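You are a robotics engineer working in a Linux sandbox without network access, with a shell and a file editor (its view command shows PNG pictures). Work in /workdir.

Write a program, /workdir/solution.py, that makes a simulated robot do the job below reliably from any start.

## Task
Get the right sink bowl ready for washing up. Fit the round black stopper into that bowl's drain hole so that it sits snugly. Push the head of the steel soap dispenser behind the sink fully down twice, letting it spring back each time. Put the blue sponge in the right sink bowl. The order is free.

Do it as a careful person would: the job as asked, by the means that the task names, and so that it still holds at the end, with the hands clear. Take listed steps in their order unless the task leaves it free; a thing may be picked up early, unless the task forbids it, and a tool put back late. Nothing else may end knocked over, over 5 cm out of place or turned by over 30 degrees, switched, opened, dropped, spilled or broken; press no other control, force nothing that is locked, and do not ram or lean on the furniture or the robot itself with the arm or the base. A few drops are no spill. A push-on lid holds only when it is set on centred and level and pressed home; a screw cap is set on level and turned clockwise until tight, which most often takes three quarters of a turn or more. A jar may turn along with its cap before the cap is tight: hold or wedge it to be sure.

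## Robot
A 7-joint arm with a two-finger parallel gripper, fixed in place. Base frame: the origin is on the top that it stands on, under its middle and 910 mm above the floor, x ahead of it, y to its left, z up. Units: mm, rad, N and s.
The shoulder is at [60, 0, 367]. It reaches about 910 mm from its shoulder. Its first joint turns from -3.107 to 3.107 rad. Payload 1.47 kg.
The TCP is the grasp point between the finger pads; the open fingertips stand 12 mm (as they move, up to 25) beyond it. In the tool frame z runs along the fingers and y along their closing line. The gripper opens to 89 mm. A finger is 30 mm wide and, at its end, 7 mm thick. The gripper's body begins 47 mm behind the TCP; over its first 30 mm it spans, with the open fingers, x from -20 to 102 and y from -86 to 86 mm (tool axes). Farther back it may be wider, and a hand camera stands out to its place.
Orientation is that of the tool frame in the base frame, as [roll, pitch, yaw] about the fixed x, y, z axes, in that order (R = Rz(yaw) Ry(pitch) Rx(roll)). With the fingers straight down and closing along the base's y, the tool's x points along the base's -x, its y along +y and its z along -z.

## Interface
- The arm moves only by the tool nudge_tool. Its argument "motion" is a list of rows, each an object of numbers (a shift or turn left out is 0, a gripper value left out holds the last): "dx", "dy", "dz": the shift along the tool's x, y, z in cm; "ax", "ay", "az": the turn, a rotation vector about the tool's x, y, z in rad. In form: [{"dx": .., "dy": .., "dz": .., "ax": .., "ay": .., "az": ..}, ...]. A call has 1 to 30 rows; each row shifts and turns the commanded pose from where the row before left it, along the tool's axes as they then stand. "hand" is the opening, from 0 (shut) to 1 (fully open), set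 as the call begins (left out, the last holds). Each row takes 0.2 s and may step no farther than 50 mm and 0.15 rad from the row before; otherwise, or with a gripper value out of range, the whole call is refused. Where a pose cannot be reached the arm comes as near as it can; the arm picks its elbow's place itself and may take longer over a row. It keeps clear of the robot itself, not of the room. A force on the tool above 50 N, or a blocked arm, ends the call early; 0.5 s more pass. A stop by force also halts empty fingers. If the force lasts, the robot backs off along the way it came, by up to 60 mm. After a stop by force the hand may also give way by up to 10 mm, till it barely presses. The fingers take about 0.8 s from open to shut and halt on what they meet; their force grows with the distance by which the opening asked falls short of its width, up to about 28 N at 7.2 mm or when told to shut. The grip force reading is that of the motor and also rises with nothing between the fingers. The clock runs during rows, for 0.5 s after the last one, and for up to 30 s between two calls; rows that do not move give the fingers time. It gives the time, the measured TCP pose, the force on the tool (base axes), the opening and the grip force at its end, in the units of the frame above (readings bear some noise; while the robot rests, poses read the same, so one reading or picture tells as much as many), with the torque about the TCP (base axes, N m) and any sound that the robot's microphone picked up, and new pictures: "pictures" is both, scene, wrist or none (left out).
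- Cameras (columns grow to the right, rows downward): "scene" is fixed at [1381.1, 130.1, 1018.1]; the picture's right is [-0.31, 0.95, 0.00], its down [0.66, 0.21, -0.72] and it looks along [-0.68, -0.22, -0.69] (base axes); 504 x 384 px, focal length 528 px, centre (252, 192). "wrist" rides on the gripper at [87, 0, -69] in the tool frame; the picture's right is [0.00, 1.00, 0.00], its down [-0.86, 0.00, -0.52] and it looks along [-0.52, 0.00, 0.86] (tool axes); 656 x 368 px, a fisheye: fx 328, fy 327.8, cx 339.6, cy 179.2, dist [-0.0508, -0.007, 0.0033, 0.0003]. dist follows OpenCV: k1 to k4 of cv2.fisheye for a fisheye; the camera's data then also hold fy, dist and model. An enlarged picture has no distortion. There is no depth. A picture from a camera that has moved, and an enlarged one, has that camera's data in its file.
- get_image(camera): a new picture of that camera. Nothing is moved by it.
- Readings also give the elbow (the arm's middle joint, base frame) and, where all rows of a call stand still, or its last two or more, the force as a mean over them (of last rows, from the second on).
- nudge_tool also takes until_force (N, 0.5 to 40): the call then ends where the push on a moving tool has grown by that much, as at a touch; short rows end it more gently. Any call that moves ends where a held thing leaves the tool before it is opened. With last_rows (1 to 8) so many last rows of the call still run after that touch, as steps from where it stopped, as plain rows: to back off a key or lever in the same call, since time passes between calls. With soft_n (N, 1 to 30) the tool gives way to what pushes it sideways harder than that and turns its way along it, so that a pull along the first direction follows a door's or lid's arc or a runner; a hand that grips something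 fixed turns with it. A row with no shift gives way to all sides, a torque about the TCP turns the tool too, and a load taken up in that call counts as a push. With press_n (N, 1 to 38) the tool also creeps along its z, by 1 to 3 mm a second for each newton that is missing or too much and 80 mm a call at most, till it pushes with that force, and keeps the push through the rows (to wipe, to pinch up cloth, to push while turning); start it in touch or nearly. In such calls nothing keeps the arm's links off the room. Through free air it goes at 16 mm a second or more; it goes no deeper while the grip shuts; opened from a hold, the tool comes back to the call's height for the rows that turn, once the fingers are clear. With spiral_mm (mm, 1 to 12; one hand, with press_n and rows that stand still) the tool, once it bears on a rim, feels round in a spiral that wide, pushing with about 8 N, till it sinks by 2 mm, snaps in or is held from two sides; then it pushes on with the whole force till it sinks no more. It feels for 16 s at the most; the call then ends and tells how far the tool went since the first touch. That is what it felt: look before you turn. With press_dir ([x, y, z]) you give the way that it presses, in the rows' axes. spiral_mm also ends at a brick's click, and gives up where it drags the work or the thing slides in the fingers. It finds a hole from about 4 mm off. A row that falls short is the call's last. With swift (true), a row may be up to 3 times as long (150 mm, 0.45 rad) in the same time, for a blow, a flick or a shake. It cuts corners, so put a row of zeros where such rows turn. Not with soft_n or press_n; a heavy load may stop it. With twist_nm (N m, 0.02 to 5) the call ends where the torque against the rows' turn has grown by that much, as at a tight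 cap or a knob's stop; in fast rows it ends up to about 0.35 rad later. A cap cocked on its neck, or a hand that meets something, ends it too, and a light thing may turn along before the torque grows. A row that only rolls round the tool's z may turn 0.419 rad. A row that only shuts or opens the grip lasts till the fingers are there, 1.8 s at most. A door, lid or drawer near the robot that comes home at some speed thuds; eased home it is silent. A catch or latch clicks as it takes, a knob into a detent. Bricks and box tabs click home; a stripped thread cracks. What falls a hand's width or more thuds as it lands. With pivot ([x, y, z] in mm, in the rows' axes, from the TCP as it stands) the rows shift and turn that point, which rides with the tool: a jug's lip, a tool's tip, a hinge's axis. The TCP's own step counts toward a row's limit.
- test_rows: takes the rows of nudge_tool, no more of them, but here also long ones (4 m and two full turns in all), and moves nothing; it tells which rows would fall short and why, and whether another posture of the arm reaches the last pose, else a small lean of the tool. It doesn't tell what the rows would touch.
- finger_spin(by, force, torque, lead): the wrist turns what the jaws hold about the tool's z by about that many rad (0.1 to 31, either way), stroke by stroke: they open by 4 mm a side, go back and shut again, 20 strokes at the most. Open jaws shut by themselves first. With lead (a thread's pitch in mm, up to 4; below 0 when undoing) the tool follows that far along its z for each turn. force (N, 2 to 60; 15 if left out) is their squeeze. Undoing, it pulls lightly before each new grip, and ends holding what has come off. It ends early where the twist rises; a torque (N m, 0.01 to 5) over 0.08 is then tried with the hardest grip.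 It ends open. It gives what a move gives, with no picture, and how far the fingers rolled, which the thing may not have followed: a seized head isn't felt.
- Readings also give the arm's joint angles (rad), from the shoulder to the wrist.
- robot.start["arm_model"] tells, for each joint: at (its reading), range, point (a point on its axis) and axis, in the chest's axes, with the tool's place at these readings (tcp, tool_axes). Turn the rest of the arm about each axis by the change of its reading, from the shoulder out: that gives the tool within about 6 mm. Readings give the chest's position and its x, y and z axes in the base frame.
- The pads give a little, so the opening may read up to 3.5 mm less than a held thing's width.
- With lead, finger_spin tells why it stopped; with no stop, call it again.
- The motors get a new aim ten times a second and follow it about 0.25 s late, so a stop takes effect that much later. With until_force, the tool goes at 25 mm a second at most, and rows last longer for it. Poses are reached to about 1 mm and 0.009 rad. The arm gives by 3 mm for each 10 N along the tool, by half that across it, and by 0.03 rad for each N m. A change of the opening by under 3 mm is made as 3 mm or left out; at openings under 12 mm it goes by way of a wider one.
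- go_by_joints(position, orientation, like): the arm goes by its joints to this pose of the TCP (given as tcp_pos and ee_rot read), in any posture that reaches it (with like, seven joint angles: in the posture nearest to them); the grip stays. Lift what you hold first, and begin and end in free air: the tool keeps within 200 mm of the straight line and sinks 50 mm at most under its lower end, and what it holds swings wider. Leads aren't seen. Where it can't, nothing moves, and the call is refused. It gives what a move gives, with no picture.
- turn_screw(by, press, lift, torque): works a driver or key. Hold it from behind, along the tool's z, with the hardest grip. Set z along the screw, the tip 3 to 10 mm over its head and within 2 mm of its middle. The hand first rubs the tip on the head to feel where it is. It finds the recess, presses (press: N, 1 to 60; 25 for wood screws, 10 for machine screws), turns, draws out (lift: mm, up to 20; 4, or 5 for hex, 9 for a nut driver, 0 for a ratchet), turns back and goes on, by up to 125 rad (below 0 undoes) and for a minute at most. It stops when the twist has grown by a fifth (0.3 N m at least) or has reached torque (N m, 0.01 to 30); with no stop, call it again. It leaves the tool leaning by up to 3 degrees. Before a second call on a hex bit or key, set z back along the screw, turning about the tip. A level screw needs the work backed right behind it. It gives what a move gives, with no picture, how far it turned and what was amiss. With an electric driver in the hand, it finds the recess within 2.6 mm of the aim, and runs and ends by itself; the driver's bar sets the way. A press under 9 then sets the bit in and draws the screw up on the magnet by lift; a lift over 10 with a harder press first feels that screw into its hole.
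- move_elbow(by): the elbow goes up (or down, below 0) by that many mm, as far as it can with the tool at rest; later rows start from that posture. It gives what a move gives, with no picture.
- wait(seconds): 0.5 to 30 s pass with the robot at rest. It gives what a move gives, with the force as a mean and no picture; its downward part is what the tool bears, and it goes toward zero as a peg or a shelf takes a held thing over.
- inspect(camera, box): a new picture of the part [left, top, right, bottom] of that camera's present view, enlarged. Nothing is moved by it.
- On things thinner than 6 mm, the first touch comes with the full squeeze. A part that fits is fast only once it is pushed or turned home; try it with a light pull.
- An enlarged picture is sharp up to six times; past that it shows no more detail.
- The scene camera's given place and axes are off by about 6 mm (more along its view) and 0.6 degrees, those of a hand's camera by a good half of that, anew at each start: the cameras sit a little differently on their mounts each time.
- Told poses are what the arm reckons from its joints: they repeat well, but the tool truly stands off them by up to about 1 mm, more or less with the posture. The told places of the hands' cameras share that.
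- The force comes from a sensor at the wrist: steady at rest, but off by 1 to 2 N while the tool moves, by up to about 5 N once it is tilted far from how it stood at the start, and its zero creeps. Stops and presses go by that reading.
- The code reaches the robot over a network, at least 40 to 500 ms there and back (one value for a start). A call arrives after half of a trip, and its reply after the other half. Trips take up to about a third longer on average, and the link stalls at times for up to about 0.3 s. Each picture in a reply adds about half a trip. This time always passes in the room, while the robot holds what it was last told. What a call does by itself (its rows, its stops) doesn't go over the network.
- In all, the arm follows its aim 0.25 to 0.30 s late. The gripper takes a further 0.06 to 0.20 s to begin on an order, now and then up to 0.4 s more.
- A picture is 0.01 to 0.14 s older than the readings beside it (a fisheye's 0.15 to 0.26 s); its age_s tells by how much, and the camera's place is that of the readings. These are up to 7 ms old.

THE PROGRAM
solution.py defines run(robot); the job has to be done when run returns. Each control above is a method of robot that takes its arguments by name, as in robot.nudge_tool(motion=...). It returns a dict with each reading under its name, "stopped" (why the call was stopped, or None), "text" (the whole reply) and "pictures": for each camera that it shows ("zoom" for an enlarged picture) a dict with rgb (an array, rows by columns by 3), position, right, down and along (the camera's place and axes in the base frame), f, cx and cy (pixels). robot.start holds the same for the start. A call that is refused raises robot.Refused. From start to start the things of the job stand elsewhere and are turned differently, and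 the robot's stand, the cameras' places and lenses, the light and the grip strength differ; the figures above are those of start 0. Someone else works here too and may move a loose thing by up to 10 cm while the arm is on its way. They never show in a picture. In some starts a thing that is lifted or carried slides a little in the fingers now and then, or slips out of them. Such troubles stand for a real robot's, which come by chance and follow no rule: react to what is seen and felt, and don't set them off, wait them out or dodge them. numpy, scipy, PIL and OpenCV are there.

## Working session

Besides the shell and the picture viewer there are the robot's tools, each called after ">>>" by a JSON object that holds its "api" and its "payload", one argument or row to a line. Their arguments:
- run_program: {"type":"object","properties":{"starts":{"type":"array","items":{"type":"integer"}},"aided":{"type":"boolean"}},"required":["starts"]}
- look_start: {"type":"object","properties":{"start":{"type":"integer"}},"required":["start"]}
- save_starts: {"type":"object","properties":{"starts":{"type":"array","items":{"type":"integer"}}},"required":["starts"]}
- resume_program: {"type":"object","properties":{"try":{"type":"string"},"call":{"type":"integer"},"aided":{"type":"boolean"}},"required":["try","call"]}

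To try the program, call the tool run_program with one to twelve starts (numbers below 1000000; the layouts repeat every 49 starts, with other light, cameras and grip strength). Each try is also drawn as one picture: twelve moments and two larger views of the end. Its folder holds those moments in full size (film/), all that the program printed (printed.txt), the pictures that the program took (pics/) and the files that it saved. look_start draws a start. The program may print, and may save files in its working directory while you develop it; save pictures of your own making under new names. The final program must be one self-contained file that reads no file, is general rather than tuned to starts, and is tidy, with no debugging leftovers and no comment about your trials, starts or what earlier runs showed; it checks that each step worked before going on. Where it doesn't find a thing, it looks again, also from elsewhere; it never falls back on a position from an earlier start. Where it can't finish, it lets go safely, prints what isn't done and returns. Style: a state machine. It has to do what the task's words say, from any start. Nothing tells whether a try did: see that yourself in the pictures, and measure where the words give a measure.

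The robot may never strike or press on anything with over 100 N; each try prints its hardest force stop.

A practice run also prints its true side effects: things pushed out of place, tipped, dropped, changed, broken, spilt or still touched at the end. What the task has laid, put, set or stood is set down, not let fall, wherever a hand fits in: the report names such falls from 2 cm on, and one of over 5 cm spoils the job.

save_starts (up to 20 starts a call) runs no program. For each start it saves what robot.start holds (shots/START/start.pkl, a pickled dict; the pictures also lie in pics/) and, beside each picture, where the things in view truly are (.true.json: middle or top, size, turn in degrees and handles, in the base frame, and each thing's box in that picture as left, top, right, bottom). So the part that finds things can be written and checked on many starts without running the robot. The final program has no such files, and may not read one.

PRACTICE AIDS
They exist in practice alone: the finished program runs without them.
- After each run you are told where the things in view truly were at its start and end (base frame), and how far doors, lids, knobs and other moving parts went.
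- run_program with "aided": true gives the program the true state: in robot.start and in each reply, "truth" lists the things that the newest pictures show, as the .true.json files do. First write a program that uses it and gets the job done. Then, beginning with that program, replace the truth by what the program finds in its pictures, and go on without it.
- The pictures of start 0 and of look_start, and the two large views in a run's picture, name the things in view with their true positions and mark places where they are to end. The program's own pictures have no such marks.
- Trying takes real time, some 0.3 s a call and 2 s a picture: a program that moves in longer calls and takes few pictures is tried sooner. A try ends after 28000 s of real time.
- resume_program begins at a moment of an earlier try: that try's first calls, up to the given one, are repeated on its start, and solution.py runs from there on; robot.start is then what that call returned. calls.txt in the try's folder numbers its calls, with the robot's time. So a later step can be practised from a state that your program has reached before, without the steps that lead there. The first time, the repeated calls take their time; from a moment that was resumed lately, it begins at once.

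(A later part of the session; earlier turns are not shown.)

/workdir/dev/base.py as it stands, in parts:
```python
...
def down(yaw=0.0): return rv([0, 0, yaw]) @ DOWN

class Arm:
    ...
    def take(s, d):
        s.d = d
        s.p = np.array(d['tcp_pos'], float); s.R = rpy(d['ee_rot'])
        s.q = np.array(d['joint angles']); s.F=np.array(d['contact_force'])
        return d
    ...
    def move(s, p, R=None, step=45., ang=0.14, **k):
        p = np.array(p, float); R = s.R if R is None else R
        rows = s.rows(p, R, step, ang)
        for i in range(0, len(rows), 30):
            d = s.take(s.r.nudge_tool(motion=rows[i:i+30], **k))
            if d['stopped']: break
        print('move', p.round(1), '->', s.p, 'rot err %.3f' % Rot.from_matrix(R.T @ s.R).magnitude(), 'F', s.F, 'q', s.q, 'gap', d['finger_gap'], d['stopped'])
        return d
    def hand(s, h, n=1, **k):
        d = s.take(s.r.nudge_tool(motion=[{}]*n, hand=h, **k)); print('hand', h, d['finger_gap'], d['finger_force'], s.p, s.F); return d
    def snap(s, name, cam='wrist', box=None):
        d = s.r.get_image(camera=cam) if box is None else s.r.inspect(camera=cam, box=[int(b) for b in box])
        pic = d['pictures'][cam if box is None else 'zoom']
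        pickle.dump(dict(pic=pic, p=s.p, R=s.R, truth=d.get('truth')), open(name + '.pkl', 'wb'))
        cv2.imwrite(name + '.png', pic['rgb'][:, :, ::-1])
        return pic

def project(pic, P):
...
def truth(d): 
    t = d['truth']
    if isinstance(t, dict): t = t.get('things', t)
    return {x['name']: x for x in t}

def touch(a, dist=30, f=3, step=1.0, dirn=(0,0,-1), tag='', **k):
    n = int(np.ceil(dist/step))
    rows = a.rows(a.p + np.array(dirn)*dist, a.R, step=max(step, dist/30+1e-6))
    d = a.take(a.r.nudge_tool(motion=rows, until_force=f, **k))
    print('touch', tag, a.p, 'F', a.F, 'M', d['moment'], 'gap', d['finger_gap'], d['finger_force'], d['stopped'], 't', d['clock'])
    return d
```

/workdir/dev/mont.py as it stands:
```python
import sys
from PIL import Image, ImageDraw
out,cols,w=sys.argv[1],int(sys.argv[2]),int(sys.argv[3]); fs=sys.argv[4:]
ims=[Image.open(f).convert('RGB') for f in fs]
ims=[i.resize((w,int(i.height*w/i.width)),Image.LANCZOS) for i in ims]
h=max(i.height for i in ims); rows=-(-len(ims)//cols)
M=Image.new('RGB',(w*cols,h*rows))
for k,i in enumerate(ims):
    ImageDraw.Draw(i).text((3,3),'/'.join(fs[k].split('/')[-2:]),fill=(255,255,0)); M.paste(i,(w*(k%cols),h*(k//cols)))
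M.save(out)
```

```bash
cd /workdir/runs/007_start6; cut -c1-220 printed.txt | grep -v -e '^chest' -e '^elbow' -e '^joint' -e '^ee_rot' -e '^contact' -e '^finger_' -e '^tcp_pos' -e '^clock' -e '^moment' | sed 's/ q \[[^]]*\]//'; python3 ../../dev/mont.py /tmp/a.png 3 656 pre.png in.png in_z.png held.png over.png end_z.png
```

```text
move [423.  54.  40.] -> [423.7  52.9  40.4] rot err 0.002 F [ 0.1 -0.2 -0.2] gap 88.8 None
hand 1 88.8 0.1 [423.5  53.3  40. ] [ 0.2  0.  -0.1]
touch counter 1.00 [423.3  53.4  12.4] F [ 0.1 -0.2  0.4] M [0.01, 0.03, 0.01] gap 88.8 0.1 stopped in row 30: the force on the tool changed by as much as was asked; the commanded pose now lies on the row's line, as far 
stopped in row 30: the force on the tool changed by as much as was asked; the commanded pose now lies on the row's line, as far along as the tool got
move [423.  54.  40.] -> [422.1  54.3  39.8] rot err 0.002 F [ 0.1  0.  -0.1] gap 62.0 None
hand 0.7 62.0 0.0 [422.2  54.3  39.7] [0.1 0.  0. ]
touch counter 0.70 [423.2  53.9  21. ] F [-0.1 -0.3  1.1] M [0.0, 0.03, 0.02] gap 62.0 0.1 stopped in row 22: the force on the tool changed by as much as was asked; the commanded pose now lies on the row's line, as far a
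stopped in row 22: the force on the tool changed by as much as was asked; the commanded pose now lies on the row's line, as far along as the tool got
move [423.  54.  40.] -> [422.1  54.1  39.2] rot err 0.004 F [0.1 0.  0.1] gap 10.4 None
hand 0.12 10.4 0.0 [422.2  54.1  39.2] [0.1 0.  0.2]
touch counter 0.12 [422.9  54.1  25.3] F [-0.3 -0.2  0.8] M [0.01, -0.02, 0.0] gap 10.4 0.0 stopped in row 17: the force on the tool changed by as much as was asked; the commanded pose now lies on the row's line, as far 
stopped in row 17: the force on the tool changed by as much as was asked; the commanded pose now lies on the row's line, as far along as the tool got
move [423.  54.  40.] -> [422.4  54.1  40.4] rot err 0.004 F [-0.2  0.   0.1] gap 0.0 None
hand 0 0.0 19.1 [422.2  54.1  40.3] [-0.1  0.1 -0.1]
touch counter 0.00 [422.8  53.5  24.5] F [0.  0.  0.7] M [-0.03, 0.0, 0.01] gap 0.0 19.3 stopped in row 18: the force on the tool changed by as much as was asked; the commanded pose now lies on the row's line, as far alo
stopped in row 18: the force on the tool changed by as much as was asked; the commanded pose now lies on the row's line, as far along as the tool got
move [423.  54.  70.] -> [423.1  54.8  70.2] rot err 0.005 F [-0.1  0.  -0.3] gap 0.0 None
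move [563.  54.  62.] -> [563.3  53.4  60.9] rot err 0.009 F [0.1 0.1 0. ] gap 0.0 None
touch stopper [0. 0. 0.] [562.8  53.1  38.1] F [0.1 0.1 0.4] M [-0.02, 0.0, 0.0] gap 0.0 19.4 stopped in row 25: the force on the tool changed by as much as was asked; the commanded pose now lies on the row's line, as fa
move [563.  54.  62.] -> [562.6  54.4  62.3] rot err 0.004 F [-0.1  0.  -0.1] gap 0.0 None
move [557.6  64.7  62. ] -> [558.2  64.7  61.7] rot err 0.006 F [ 0.2  0.  -0.1] gap 0.0 None
touch stopper [-5. 11.  0.] [558.3  65.1  35.7] F [-0.1  0.1  0.6] M [-0.03, 0.03, 0.0] gap 0.0 19.3 stopped in row 29: the force on the tool changed by as much as was asked; the commanded pose now lies on the row's line
move [557.6  64.7  62. ] -> [557.   64.4  61.6] rot err 0.006 F [0. 0. 0.] gap 0.0 None
move [550.3  78.9  62. ] -> [549.8  78.5  62.4] rot err 0.003 F [-0.1  0.3  0.1] gap 0.0 None
touch stopper [-13.  25.   0.] [551.   78.9  39.7] F [0.2 0.3 0.5] M [-0.02, 0.03, 0.0] gap 0.0 19.0 stopped in row 26: the force on the tool changed by as much as was asked; the commanded pose now lies on the row's line
move [550.3  78.9  62. ] -> [549.   78.5  61. ] rot err 0.003 F [ 0.1  0.1 -0.1] gap 0.0 None
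move [563.  54.  62.] -> [564.5  53.8  62.7] rot err 0.002 F [ 0.3 -0.3  0. ] gap 0.0 None
hand 0.12 10.8 0.0 [563.5  53.9  63. ] [0.1 0.1 0.1]
move [563.  54.  58.] -> [562.9  54.6  58.1] rot err 0.005 F [0.1 0.  0.1] gap 10.8 None
touch straddle [563.4  54.5  29.3] F [-1.  -0.7  3.3] M [-0.03, -0.03, 0.0] gap 10.8 0.0 stopped in row 30: the force on the tool changed by as much as was asked; the commanded pose now lies on the row's line, as far alo
hand 0 2.8 24.6 [563.4  54.5  29.3] [0.1 0.1 0. ]
mean force: [0.08, -0.01, 0.03]
move [563.4  54.5  59.3] -> [562.7  54.7  59.1] rot err 0.004 F [ 0.   0.1 -0.6] gap 2.8 None
mean force: [0.1, 0.14, -0.54]
{'name': 'sink stopper', 'centre': [563.0, 54.0, 38.0], 'size': [89.0, 89.0, 17.0], 'yaw': -63.0, 'tilt': 0, 'foot_top_z': [29.0, 47.0]}
move [ 521. -202.   90.] -> [ 521.1 -202.2   90.5] rot err 0.006 F [ 0.1  0.3 -0.2] gap 2.8 None
move [ 521. -202. -160.] -> [ 520.8 -204.  -161.2] rot err 0.004 F [ 0.2 -0.1 -0.4] gap 2.8 None
move [ 521. -202. -170.] -> [ 520.5 -201.2 -169.7] rot err 0.006 F [ 0.2  0.  -0.4] gap 2.8 None
{'name': 'sink stopper', 'centre': [520.0, -202.0, -195.0], 'size': [89.0, 89.0, 17.0], 'yaw': -90.0, 'tilt': 0, 'foot_top_z': [-204.0, -187.0]}
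touch drain [ 520.5 -201.1 -202.9] F [0.3 0.  0.2] M [0.01, -0.03, 0.0] gap 2.8 23.9 stopped in row 25: the force on the tool changed by as much as was asked; the commanded pose now lies on the row's line, as far along a
allow a turn about the tool's z of: [6.283, -0.175]
stopped in row 25: the force on the tool changed by as much as was asked; the commanded pose now lies on the row's line, as far along as the tool got
{'name': 'sink stopper', 'centre': [520.0, -202.0, -228.0], 'size': [89.0, 89.0, 17.0], 'yaw': -90.0, 'tilt': 0, 'foot_top_z': [-237.0, -220.0]}
touch drain [ 521.  -201.3 -202.9] F [ 0.1 -0.1  0.1] M [0.02, -0.03, 0.0] gap 2.8 24.1 stopped in row 5: the force on the tool changed by as much as was asked; the commanded pose now lies on the row's line, as far along
 allow a turn about the tool's z of: [6.283, -0.175]
stopped in row 5: the force on the tool changed by as much as was asked; the commanded pose now lies on the row's line, as far along as the tool got
{'name': 'sink stopper', 'centre': [521.0, -203.0, -228.0], 'size': [89.0, 89.0, 17.0], 'yaw': -90.0, 'tilt': 0, 'foot_top_z': [-237.0, -220.0]}
touch drain [ 520.5 -200.9 -202.9] F [-0.3  0.1  0.6] M [-0.01, -0.04, 0.0] gap 2.8 24.1 stopped in row 5: the force on the tool changed by as much as was asked; the commanded pose now lies on the row's line, as far alon
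 allow a turn about the tool's z of: [6.283, -0.175]
stopped in row 5: the force on the tool changed by as much as was asked; the commanded pose now lies on the row's line, as far along as the tool got
{'name': 'sink stopper', 'centre': [520.0, -202.0, -228.0], 'size': [89.0, 89.0, 17.0], 'yaw': -90.0, 'tilt': 0, 'foot_top_z': [-237.0, -220.0]}
touch drain [ 521.  -201.  -202.9] F [-0.2  0.1  0.7] M [-0.01, -0.04, 0.01] gap 2.8 24.0 stopped in row 5: the force on the tool changed by as much as was asked; the commanded pose now lies on the row's line, as far alo
 allow a turn about the tool's z of: [6.283, -0.175]
stopped in row 5: the force on the tool changed by as much as was asked; the commanded pose now lies on the row's line, as far along as the tool got
{'name': 'sink stopper', 'centre': [521.0, -202.0, -228.0], 'size': [89.0, 89.0, 17.0], 'yaw': -90.0, 'tilt': 0, 'foot_top_z': [-237.0, -220.0]}
touch drain [ 520.9 -200.9 -203. ] F [-0.3 -0.1  0.4] M [0.0, -0.03, 0.0] gap 2.8 23.5 stopped in row 5: the force on the tool changed by as much as was asked; the commanded pose now lies on the row's line, as far along 
 allow a turn about the tool's z of: [6.283, -0.175]
stopped in row 5: the force on the tool changed by as much as was asked; the commanded pose now lies on the row's line, as far along as the tool got
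{'name': 'sink stopper', 'centre': [521.0, -202.0, -228.0], 'size': [89.0, 89.0, 17.0], 'yaw': -90.0, 'tilt': 0, 'foot_top_z': [-237.0, -220.0]}
touch drain [ 520.5 -201.1 -203. ] F [-0.1 -0.1  0.6] M [0.0, -0.05, 0.0] gap 2.8 24.2 stopped in row 5: the force on the tool changed by as much as was asked; the commanded pose now lies on the row's line, as far along 
 allow a turn about the tool's z of: [6.283, -0.175]
stopped in row 5: the force on the tool changed by as much as was asked; the commanded pose now lies on the row's line, as far along as the tool got
{'name': 'sink stopper', 'centre': [520.0, -202.0, -228.0], 'size': [89.0, 89.0, 17.0], 'yaw': -90.0, 'tilt': 0, 'foot_top_z': [-237.0, -220.0]}
hand 0.12 10.8 0.1 [ 520.6 -201.1 -203.1] [ 0.  -0.1 -0.3]
move [ 520.6 -201.1 -143.1] -> [ 520.  -200.9 -143. ] rot err 0.002 F [ 0.   0.2 -0.4] gap 10.8 None
{'sink stopper': {'name': 'sink stopper', 'centre': [520.0, -202.0, -228.0], 'size': [89.0, 89.0, 17.0], 'yaw': -90.0, 'tilt': 0, 'foot_top_z': [-237.0, -220.0]}, 'disposer mouth': {'name': 'disposer mouth', 'top': [521.
move [ 520.  -200.9  157. ] -> [ 519.1 -201.5  157.8] rot err 0.002 F [-0.1  0.3 -0.2] gap 10.8 None
```

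View /tmp/a.png

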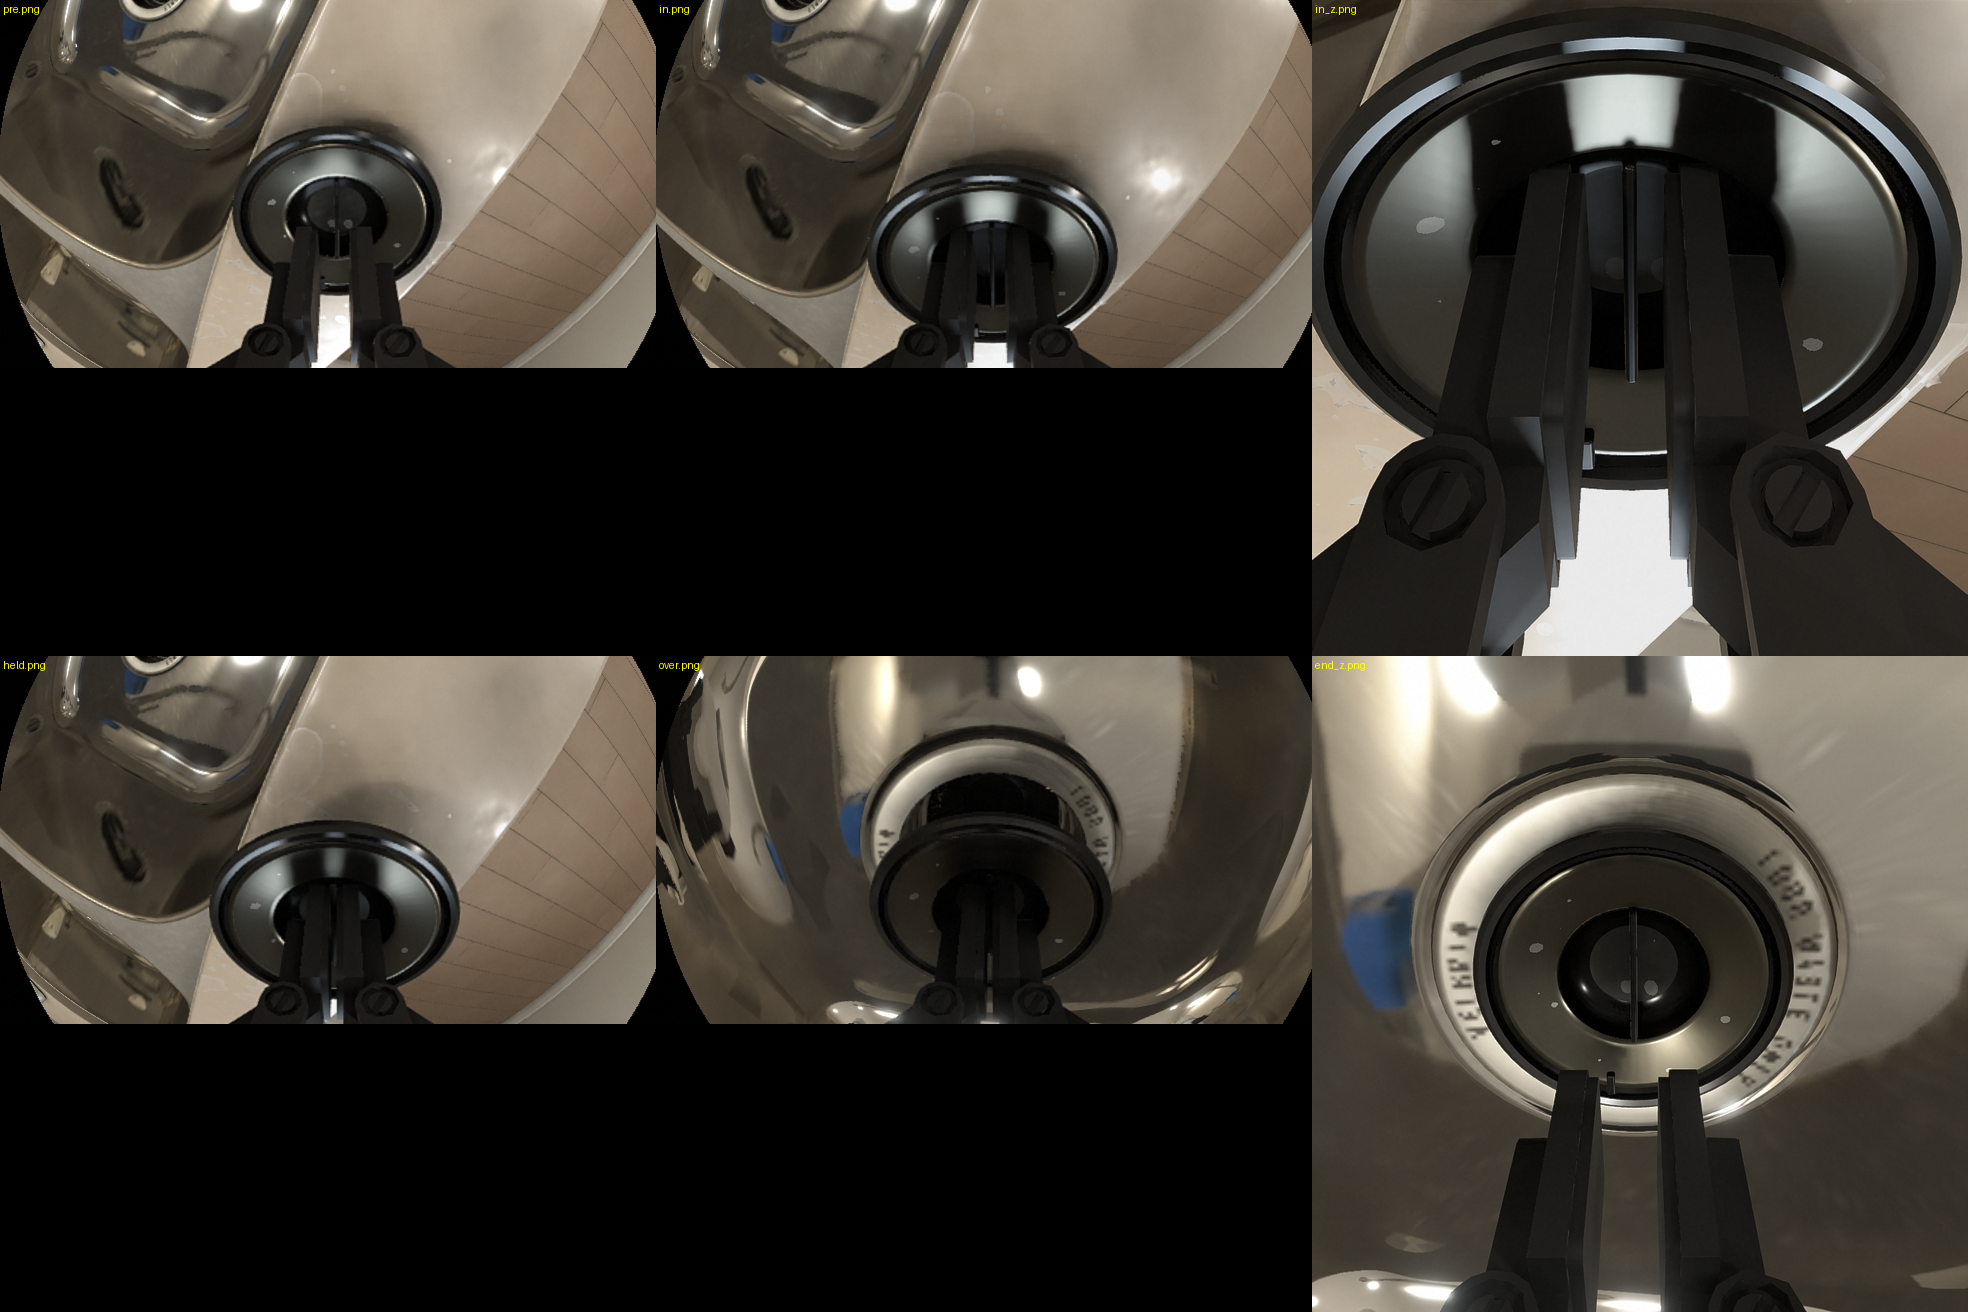

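```bash
cd /workdir; grep -B12 -A2 -m1 'allow a turn' runs/007_start6/printed.txt | cut -c1-400; sed -i "s/'gap', d\['finger_gap'\], d\['finger_force'\], d\['stopped'\], 't'/'gap', d['finger_gap'], d['finger_force'], (d['stopped'] or '')[:18], 't'/" dev/base.py
cat > dev/e3.py <<'E'
def run(robot):
    a = Arm(robot)
    T = truth(robot.start)
    S = np.array(T['sink stopper']['centre']); D = np.array(T['disposer mouth']['top']); P=np.array(T['soap pump']['handles'][0])
    tr = lambda n='sink stopper': print('   ', truth(robot.get_image(camera='wrist')).get(n))
    def zoom(name, P, r, cam='wrist'):
        pic = a.snap(name, cam)
        u = project(pic, P); h = r * pic['f'] / np.linalg.norm(P - pic['position'])
        H,W=pic['rgb'].shape[:2]; z = a.snap(name + '_z', cam, [max(0,u[0]-h), max(0,u[1]-h), min(W,u[0]+h), min(H,u[1]+h)])
    def canon(p, R):
        az = np.arctan2(p[1], p[0]-60); psi = np.arctan2(R[1,0], R[0,0]) - az; psi=(psi+np.pi)%(2*np.pi)-np.pi
        d = a.take(robot.go_by_joints(position=[float(x) for x in p], orientation=[float(x) for x in Rot.from_matrix(R).as_euler('xyz')], like=[az, 0, 0, 1.9, 0, 1.3, -psi]))
        print(d['text'])
    canon([450,-120,300], down(-np.pi/2))
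    for i,(yaw,z) in enumerate([(-90,250),(-90,50),(-180,50),(-270,50),(-270,-100),(-180,-100),(-90,-100),(-90,-170)]):
        R=down(np.radians(yaw)); 
        a.move([D[0], D[1], z]+R[:,0]*min(30,(z+170)*0.15), R); zoom('dr%d'%i, D+[0,0,14], 75)
    a.move([D[0], D[1], 250], down(-np.pi/2))
    for i,(p,yaw) in enumerate([(P+[0,80,150],-90),(P+[-60,60,150],-45),(P+[0,30,50],-90),(P+[-60,0,60],-20)]):
        a.move(p, down(np.radians(yaw))); zoom('pu%d'%i, P-[0,0,45], 90)
    a.move(P+[0,0,60], down(-np.pi/2), hand=0); a.hand(0,3)
    touch(a, 45, f=1.5, tag='pump'); tr('soap pump')
    for i in range(12):
        d = a.take(robot.nudge_tool(motion=[{'dz':0.1}]*2+[{}]*3)); print(a.p, a.F, d.get('mean force'), truth(robot.get_image(camera='wrist')).get('soap pump',{}).get('now'), d['stopped'], [k for k in d if k not in robot.start])
        if a.F[2] > 38: break
    a.snap('pressed','scene')
    a.move(P+[0,0,150], down(-np.pi/2)); tr('soap pump'); zoom('pu9', P+[40,0,-45], 100)
    yaw = np.radians(T['sink stopper']['yaw'] + 90); yaw = (yaw + np.pi) % np.pi - np.pi
    R = down(yaw); S0 = np.array([S[0], S[1], 0])
    a.move(S0+[0,0,200], R, hand=0.12); 
    a.move(S0+[0,0,45], R); touch(a, 30, f=3, tag='straddle')
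    d = a.hand(0, 4)
    a.move(a.p+[0,0,40], R, step=15)
    R = down(-np.pi/2)
    a.move([D[0], D[1], 70], R, step=25); 
    a.move([D[0], D[1], -180], R, step=25); 
    touch(a, 35, f=3, step=0.5, tag='drain'); tr()
    for i in range(14):
        d = a.take(robot.nudge_tool(motion=[{'dz':0.1}]*2+[{}]*3)); print(a.p, a.F, d['finger_gap'], d['stopped'], d['text'][-60:] if 'sound' in d['text'] else ''); tr()
        if a.F[2] > 38: break
    a.hand(0.12, 3)
    a.move(a.p+[0,0,60], a.R, step=10); zoom('end', D+[0,0,14], 75); tr()
    a.move(a.p+[0,0,300], a.R)
E
cat dev/base.py dev/e3.py > solution.py
```

```text
move [423.  54.  40.] -> [423.7  52.9  40.4] rot err 0.002 F [ 0.1 -0.2 -0.2] q [ 2.241 -0.693 -2.283  2.466 -1.262  0.534 -2.573] gap 88.8 None
hand 1 88.8 0.1 [423.5  53.3  40. ] [ 0.2  0.  -0.1]
touch counter 1.00 [423.3  53.4  12.4] F [ 0.1 -0.2  0.4] M [0.01, 0.03, 0.01] gap 88.8 0.1 stopped in row 30: the force on the tool changed by as much as was asked; the commanded pose now lies on the row's line, as far along as the tool got t 10.5
clock: 10.5
tcp_pos: [423.3, 53.4, 12.4]
ee_rot: [-3.14, 0.0, -2.669]
contact_force: [0.1, -0.2, 0.4]
moment: [0.01, 0.03, 0.01]
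finger_gap: 88.8
finger_force: 0.1
joint angles: [2.318, -0.771, -2.381, 2.421, -1.379, 0.513, -2.489]
elbow: [244.0, -145.2, 550.9]
joints allow a turn about the tool's z of: [6.109, -0.524]
chest position: [0.0, -0.0, 367.2]
chest axes: [[1.0, 0.0, 0.0], [0.0, 1.0, 0.0], [0.0, 0.0, 1.0]]
```

>>> {"api": "run_program", "payload": {
  "starts": [6],
  "aided": true
}}

```text
start 6: the program ran to its end; ended at 148 s after 106 calls; force stops 0; side effects: soap pump was pressed out of turn; picture: runs/008_start6/film.png
truly, at the start (base frame, mm): sink stopper middle [563.0, 54.0, 9.0], turned -63.0 degrees; disposer mouth top [521.0, -202.0, -238.0], turned -180.0 degrees; soap pump middle [535.0, -420.0, 81.0], slid to -0.0 (shut 0.0, open 14.0); scrub sponge middle [631.0, -392.0, 10.0]; right sink bowl top [527.0, -175.0, -224.0], turned -180.0 degrees
truly, at the end (base frame, mm): sink stopper middle [521.0, -201.0, -228.0], turned 0.0 degrees; disposer mouth top [521.0, -202.0, -238.0], turned -180.0 degrees; soap pump middle [535.0, -420.0, 81.0], slid to -0.0 (shut 0.0, open 14.0); scrub sponge middle [631.0, -392.0, 10.0]; right sink bowl top [527.0, -175.0, -224.0], turned -180.0 degrees; soap pump collar middle [519.0, -426.0, 49.0], turned to 0.2 degrees (shut 0.0, open 70.0); tap lever middle [723.0, -366.0, 122.0], turned to 0.0 degrees (shut 0.0, open 30.0); soap dish middle [393.0, -412.0, 10.0], turned -180.0 degrees; tap heat knob middle [723.0, -374.0, 50.0], turned to 0.0 degrees (shut 0.0, open 60.0); tap spout middle [723.0, -332.0, 315.0], turned to 0.0 degrees (shut -50.0, open 50.0); round trivet middle [227.0, -188.0, 3.0], turned -180.0 degrees; disposer button middle [175.0, -380.0, 13.0], slid to -0.0 (shut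 0.0, open 6.0); dish brush middle [889.0, -453.0, 20.0], turned -177.0 degrees
truly, parts that move: soap pump slides from 0 (shut) to 14 (open) mm: -0 at the start, -0 to 10 on the way, -0 at the end; tap spout turns from -50 (shut) to 50 (open) degrees: 0 at the start, 0 to 0 on the way, 0 at the end; soap pump collar turns from 0 (shut) to 70 (open) degrees: 0 at the start, 0 to 0.2 on the way, 0.2 at the end; tap lever turns from 0 (shut) to 30 (open) degrees: 0 at the start, 0 to 0 on the way, 0 at the end; tap heat knob turns from 0 (shut) to 60 (open) degrees: 0 at the start, 0 to 0 on the way, 0 at the end; disposer button slides from 0 (shut) to 6 (open) mm: -0 at the start, -0 to -0 on the way, -0 at the end; disposer plate turns from 0 (shut) to 360 (open) degrees: 0 at the start, 0 to 0 on the way, 0 at the end; right sink cupboard door turns from 0 (shut) to 100 (open) degrees: 0 at the start, 0 to 0 on the way, 0 at the end
237.0, -220.0]}
[ 521.6 -201.6 -204.4] [-1.1  0.5  6.4] 2.8 None 
    {'name': 'sink stopper', 'centre': [521.0, -203.0, -228.0], 'size': [89.0, 89.0, 17.0], 'yaw': 0.0, 'tilt': 0, 'foot_top_z': [-237.0, -220.0]}
[ 521.7 -201.4 -204.5] [-2.2  1.2  9.9] 2.8 None 
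    {'name': 'sink stopper', 'centre': [521.0, -202.0, -228.0], 'size': [89.0, 89.0, 17.0], 'yaw': 0.0, 'tilt': 0, 'foot_top_z': [-237.0, -220.0]}
[ 521.8 -201.4 -204.5] [-4.7  1.8 15.2] 2.8 None 
    {'name': 'sink stopper', 'centre': [521.0, -202.0, -228.0], 'size': [89.0, 89.0, 17.0], 'yaw': 0.0, 'tilt': 0, 'foot_top_z': [-237.0, -220.0]}
[ 522.2 -201.9 -204.9] [-5.7  2.1 19.2] 2.8 None 
    {'name': 'sink stopper', 'centre': [522.0, -203.0, -228.0], 'size': [89.0, 89.0, 17.0], 'yaw': 0.0, 'tilt': 0, 'foot_top_z': [-237.0, -220.0]}
[ 522.2 -201.9 -204.9] [-6.5  2.5 21.7] 2.8 None 
    {'name': 'sink stopper', 'centre': [522.0, -203.0, -228.0], 'size': [89.0, 89.0, 17.0], 'yaw': 0.0, 'tilt': 0, 'foot_top_z': [-237.0, -220.0]}
[ 522.5 -202.1 -205.5] [-8.4  2.7 26.1] 2.8 None 
    {'name': 'sink stopper', 'centre': [522.0, -203.0, -228.0], 'size': [89.0, 89.0, 17.0], 'yaw': 0.0, 'tilt': 0, 'foot_top_z': [-237.0, -220.0]}
[ 522.4 -202.1 -207.6] [-8.3  2.6 26.1] 2.8 None 
    {'name': 'sink stopper', 'centre': [522.0, -203.0, -228.0], 'size': [89.0, 89.0, 17.0], 'yaw': 0.0, 'tilt': 0, 'foot_top_z': [-237.0, -220.0]}
[ 522.5 -202.2 -208. ] [-9.8  3.1 29.6] 2.8 None 
    {'name': 'sink stopper', 'centre': [522.0, -203.0, -229.0], 'size': [89.0, 89.0, 17.0], 'yaw': 0.0, 'tilt': 0, 'foot_top_z': [-237.0, -220.0]}
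[ 522.6 -202.2 -208. ] [-12.1   3.7  35. ] 2.8 None 
    {'name': 'sink stopper', 'centre': [522.0, -203.0, -229.0], 'size': [89.0, 89.0, 17.0], 'yaw': 0.0, 'tilt': 0, 'foot_top_z': [-237.0, -220.0]}
[ 522.6 -202.2 -208. ] [-14.5   4.4  40.1] 2.8 None 
    {'name': 'sink stopper', 'centre': [522.0, -203.0, -229.0], 'size': [89.0, 89.0, 17.0], 'yaw': 0.0, 'tilt': 0, 'foot_top_z': [-237.0, -220.0]}
hand 0.12 10.8 0.1 [ 522.5 -202.3 -207.4] [0.1 0.1 1.3]
move [ 522.5 -202.3 -147.4] -> [ 519.8 -200.9 -165.4] rot err 0.000 F [ 0.1  0.3 -0.4] q [-0.901  1.372  0.426  1.616 -1.199  0.45  -1.22 ] gap 10.8 None
    {'name': 'sink stopper', 'centre': [521.0, -201.0, -228.0], 'size': [89.0, 89.0, 17.0], 'yaw': 0.0, 'tilt': 0, 'foot_top_z': [-237.0, -220.0]}
move [ 519.8 -200.9  134.6] -> [ 520.7 -202.4  135.3] rot err 0.002 F [0.  0.2 0. ] q [-1.293  0.656  0.93   2.063 -0.75   0.805 -1.475] gap 10.8 None
```

```bash
cd /workdir/runs/008_start6; cut -c1-200 printed.txt | grep -v -e '^chest' -e "^    {'name': 'sink" | head -64; python3 ../../dev/mont.py /tmp/a.png 4 480 dr[0-7]_z.png pu[0-3]_z.png
```

```text
clock: 2.5
tcp_pos: [450.3, -120.0, 299.4]
ee_rot: [3.14, 0.002, 1.571]
contact_force: [0.2, 0.0, 0.2]
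moment: [-0.01, 0.03, 0.0]
finger_gap: 88.8
finger_force: 0.1
joint angles: [-0.182, -0.175, -0.112, 2.311, -0.024, 1.002, -1.848]
elbow: [59.0, -6.2, 665.2]
move [ 521. -172.  250.] -> [ 521.2 -172.2  250.3] rot err 0.001 F [ 0.1 -0.1  0.1] q [-0.211  0.164 -0.152  2.073  0.031  0.906 -1.951] gap 88.8 None
move [ 521. -172.   50.] -> [ 520.6 -171.5   49.8] rot err 0.003 F [ 0.1 -0.2  0. ] q [-0.267  0.599 -0.08   2.131  0.115  0.417 -2.011] gap 88.8 None
move [ 551. -202.   50.] -> [ 551.  -201.5   50.1] rot err 0.006 F [0.  0.2 0.1] q [-0.007  0.731 -0.382  1.948  0.497  0.557 -0.735] gap 88.8 None
move [ 521. -232.   50.] -> [ 520.5 -232.4   49.5] rot err 0.009 F [0.  0.1 0.1] q [ 0.192  0.81  -0.661  1.983  0.84   0.639  0.552] gap 88.8 None
move [ 521.  -212.5 -100. ] -> [ 521.1 -212.5 -100. ] rot err 0.005 F [0.3 0.  0.2] q [ 0.049  1.166 -0.422  1.773  1.038  0.452  0.45 ] gap 88.8 None
move [ 531.5 -202.  -100. ] -> [ 531.1 -202.1 -100. ] rot err 0.006 F [-0.3 -0.2  0.2] q [-0.157  1.096 -0.194  1.805  0.607  0.3   -0.838] gap 88.8 None
move [ 521.  -191.5 -100. ] -> [ 521.1 -191.6  -99.4] rot err 0.005 F [-0.1  0.  -0.3] q [-0.407  1.047  0.009  1.901 -0.019  0.19  -1.957] gap 88.8 None
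move [ 521. -202. -170.] -> [ 522.2 -201.5 -169.8] rot err 0.004 F [0.3 0.2 0.4] q [-0.424  1.276  0.009  1.7   -0.038  0.171 -1.953] gap 88.8 None
move [ 521. -202.  250.] -> [ 519.6 -200.9  250. ] rot err 0.005 F [0.  0.2 0.2] q [-4.100e-01  1.880e-01 -2.000e-03  2.040e+00 -2.000e-03  9.090e-01
 -1.977e+00] gap 88.8 None
move [ 519. -346.  244.] -> [ 519.3 -345.9  242.7] rot err 0.004 F [ 0.2  0.4 -0.2] q [-0.583  0.433 -0.073  1.716  0.038  0.998 -2.243] gap 88.8 None
move [ 459. -366.  244.] -> [ 458.8 -366.2  244.9] rot err 0.005 F [ 0.2  0.1 -0.2] q [-0.862  0.319  0.133  1.88  -0.051  0.939 -3.067] gap 88.8 None
move [ 519. -396.  144.] -> [ 518.8 -396.6  143.5] rot err 0.006 F [0.1 0.1 0. ] q [-7.090e-01  6.810e-01 -3.000e-03  1.621e+00  2.000e-03  8.450e-01
 -2.281e+00] gap 88.8 None
move [ 459. -426.  154.] -> [ 459.6 -424.1  154. ] rot err 0.004 F [0.1 0.  0. ] q [-1.646  0.962  1.082  1.689 -0.948  1.1   -3.056] gap 88.8 None
move [ 519. -426.  154.] -> [ 518.3 -427.7  154. ] rot err 0.003 F [0.1 0.1 0.2] q [-1.358  0.949  0.864  1.464 -0.768  1.093 -1.908] gap 0.0 None
hand 0 0.0 17.5 [ 518.4 -427.6  153.9] [0.1 0.1 0. ]
touch pump [ 518.2 -427.5  118.6] F [-0.1  0.1  1.2] M [-0.02, 0.01, 0.0] gap 0.0 20.8 stopped in row 26: t 56.9
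    {'name': 'soap pump', 'centre': [535.0, -420.0, 81.0], 'handles': [[519.0, -426.0, 94.0]], 'moves': 'slides', 'axis': [0.0, 0.0, -1.0], 'now': -0.0, 'shut_open': [0.0, 14.0]}
[ 518.2 -427.7  117.9] [-0.6  0.7  3.2] [-0.65, 0.62, 3.12] 0.7 None ['mean force', "joints allow a turn about the tool's z of"]
[ 518.3 -427.5  117.4] [-1.3  1.   4.7] [-1.3, 1.07, 4.67] 1.5 None ['mean force', "joints allow a turn about the tool's z of"]
[ 518.6 -427.7  116.4] [-0.8  0.9  6.4] [-0.71, 0.9, 6.2] 2.2 None ['mean force', "joints allow a turn about the tool's z of"]
[ 518.3 -427.9  115.5] [-1.7  1.5  8.1] [-1.64, 1.54, 8.08] 3.1 None ['mean force', "joints allow a turn about the tool's z of"]
[ 518.7 -427.7  114.4] [-2.8  2.4 10.3] [-2.78, 2.3, 10.33] 4.2 None ['mean force', "joints allow a turn about the tool's z of"]
[ 518.6 -427.8  113.6] [-3.6  3.  12.3] [-3.61, 2.98, 12.27] 5.1 None ['mean force', "joints allow a turn about the tool's z of"]
[ 518.7 -428.   112.6] [-4.3  3.5 14.1] [-4.32, 3.45, 13.96] 5.9 None ['mean force', "joints allow a turn about the tool's z of"]
[ 519.2 -428.4  112. ] [-4.9  3.8 15.4] [-4.84, 3.81, 15.39] 6.6 None ['mean force', "joints allow a turn about the tool's z of"]
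[ 519.3 -428.3  111.4] [-4.5  3.8 16.7] [-4.5, 3.82, 16.69] 7.1 None ['mean force', "joints allow a turn about the tool's z of"]
[ 519.4 -428.2  110.3] [-5.5  4.5 18.8] [-5.46, 4.38, 18.66] 8.1 None ['mean force', "joints allow a turn about the tool's z of"]
[ 519.4 -428.5  109.6] [-6.3  5.2 20.6] [-6.3, 5.07, 20.52] 8.9 None ['mean force', "joints allow a turn about the tool's z of"]
[ 519.7 -428.5  108.3] [-7.6  5.1 22.8] [-7.57, 4.92, 22.65] 10.0 None ['mean force', "joints allow a turn about the tool's z of"]
move [ 519. -426.  244.] -> [ 517.1 -424.8  230.5] rot err 0.003 F [ 0.1  0.1 -0.1] q [-1.379  0.836  0.925  1.429 -0.679  1.216 -1.95 ] gap 0.0 None
    {'name': 'soap pump', 'centre': [535.0, -420.0, 81.0], 'handles': [[519.0, -426.0, 94.0]], 'moves': 'slides', 'axis': [0.0, 0.0, -1.0], 'now': -0.0, 'shut_open': [0.0, 14.0]}
move [563.  54. 200.] -> [563.   53.6 198.3] rot err 0.009 F [ 0.3 -0.1  0.1] q [-0.763  0.464  0.935  2.049 -0.504  0.869 -0.005] gap 10.8 None
move [563.  54.  45.] -> [563.3  55.1  44.8] rot err 0.006 F [ 0.1 -0.1  0.1] q [-0.534  0.792  0.63   2.014 -0.813  0.607  0.185] gap 10.8 None
touch straddle [562.9  55.6  29.4] F [-1.  -0.3  2.9] M [-0.06, -0.03, 0.0] gap 10.8 0.2 stopped in row 19: t 98.7
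hand 0 2.8 23.5 [562.9  55.5  29.2] [ 0.   0.  -0.2]
move [562.9  55.5  69.2] -> [562.6  55.1  69.7] rot err 0.006 F [ 0.1  0.1 -0.4] q [-0.564  0.73   0.67   2.039 -0.757  0.639  0.147] gap 2.8 None
move [ 521. -202.   70.] -> [ 520.9 -202.1   70.8] rot err 0.008 F [ 0.1  0.1 -0.3] q [-1.208  0.796  0.805  2.04  -0.92   0.707 -1.367] gap 2.8 None
move [ 521. -202. -180.] -> [ 520.3 -201.4 -181.1] rot err 0.002 F [ 0.1  0.2 -0.4] q [-0.904  1.426  0.431  1.567 -1.227  0.454 -1.215] gap 2.8 None
touch drain [ 520.9 -200.9 -204.5] F [0.3 0.  0.1] M [-0.02, 0.03, 0.01] gap 2.8 24.2 stopped in row 23: t 114.3
[ 521.6 -201.6 -204.4] [-1.1  0.5  6.4] 2.8 None 
[ 521.7 -201.4 -204.5] [-2.2  1.2  9.9] 2.8 None 
[ 521.8 -201.4 -204.5] [-4.7  1.8 15.2] 2.8 None 
[ 522.2 -201.9 -204.9] [-5.7  2.1 19.2] 2.8 None 
[ 522.2 -201.9 -204.9] [-6.5  2.5 21.7] 2.8 None 
[ 522.5 -202.1 -205.5] [-8.4  2.7 26.1] 2.8 None 
[ 522.4 -202.1 -207.6] [-8.3  2.6 26.1] 2.8 None 
[ 522.5 -202.2 -208. ] [-9.8  3.1 29.6] 2.8 None 
[ 522.6 -202.2 -208. ] [-12.1   3.7  35. ] 2.8 None 
[ 522.6 -202.2 -208. ] [-14.5   4.4  40.1] 2.8 None 
hand 0.12 10.8 0.1 [ 522.5 -202.3 -207.4] [0.1 0.1 1.3]
move [ 522.5 -202.3 -147.4] -> [ 519.8 -200.9 -165.4] rot err 0.000 F [ 0.1  0.3 -0.4] q [-0.901  1.372  0.426  1.616 -1.199  0.45  -1.22 ] gap 10.8 None
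move [ 519.8 -200.9  134.6] -> [ 520.7 -202.4  135.3] rot err 0.002 F [0.  0.2 0. ] q [-1.293  0.656  0.93   2.063 -0.75   0.805 -1.475] gap 10.8 None
```

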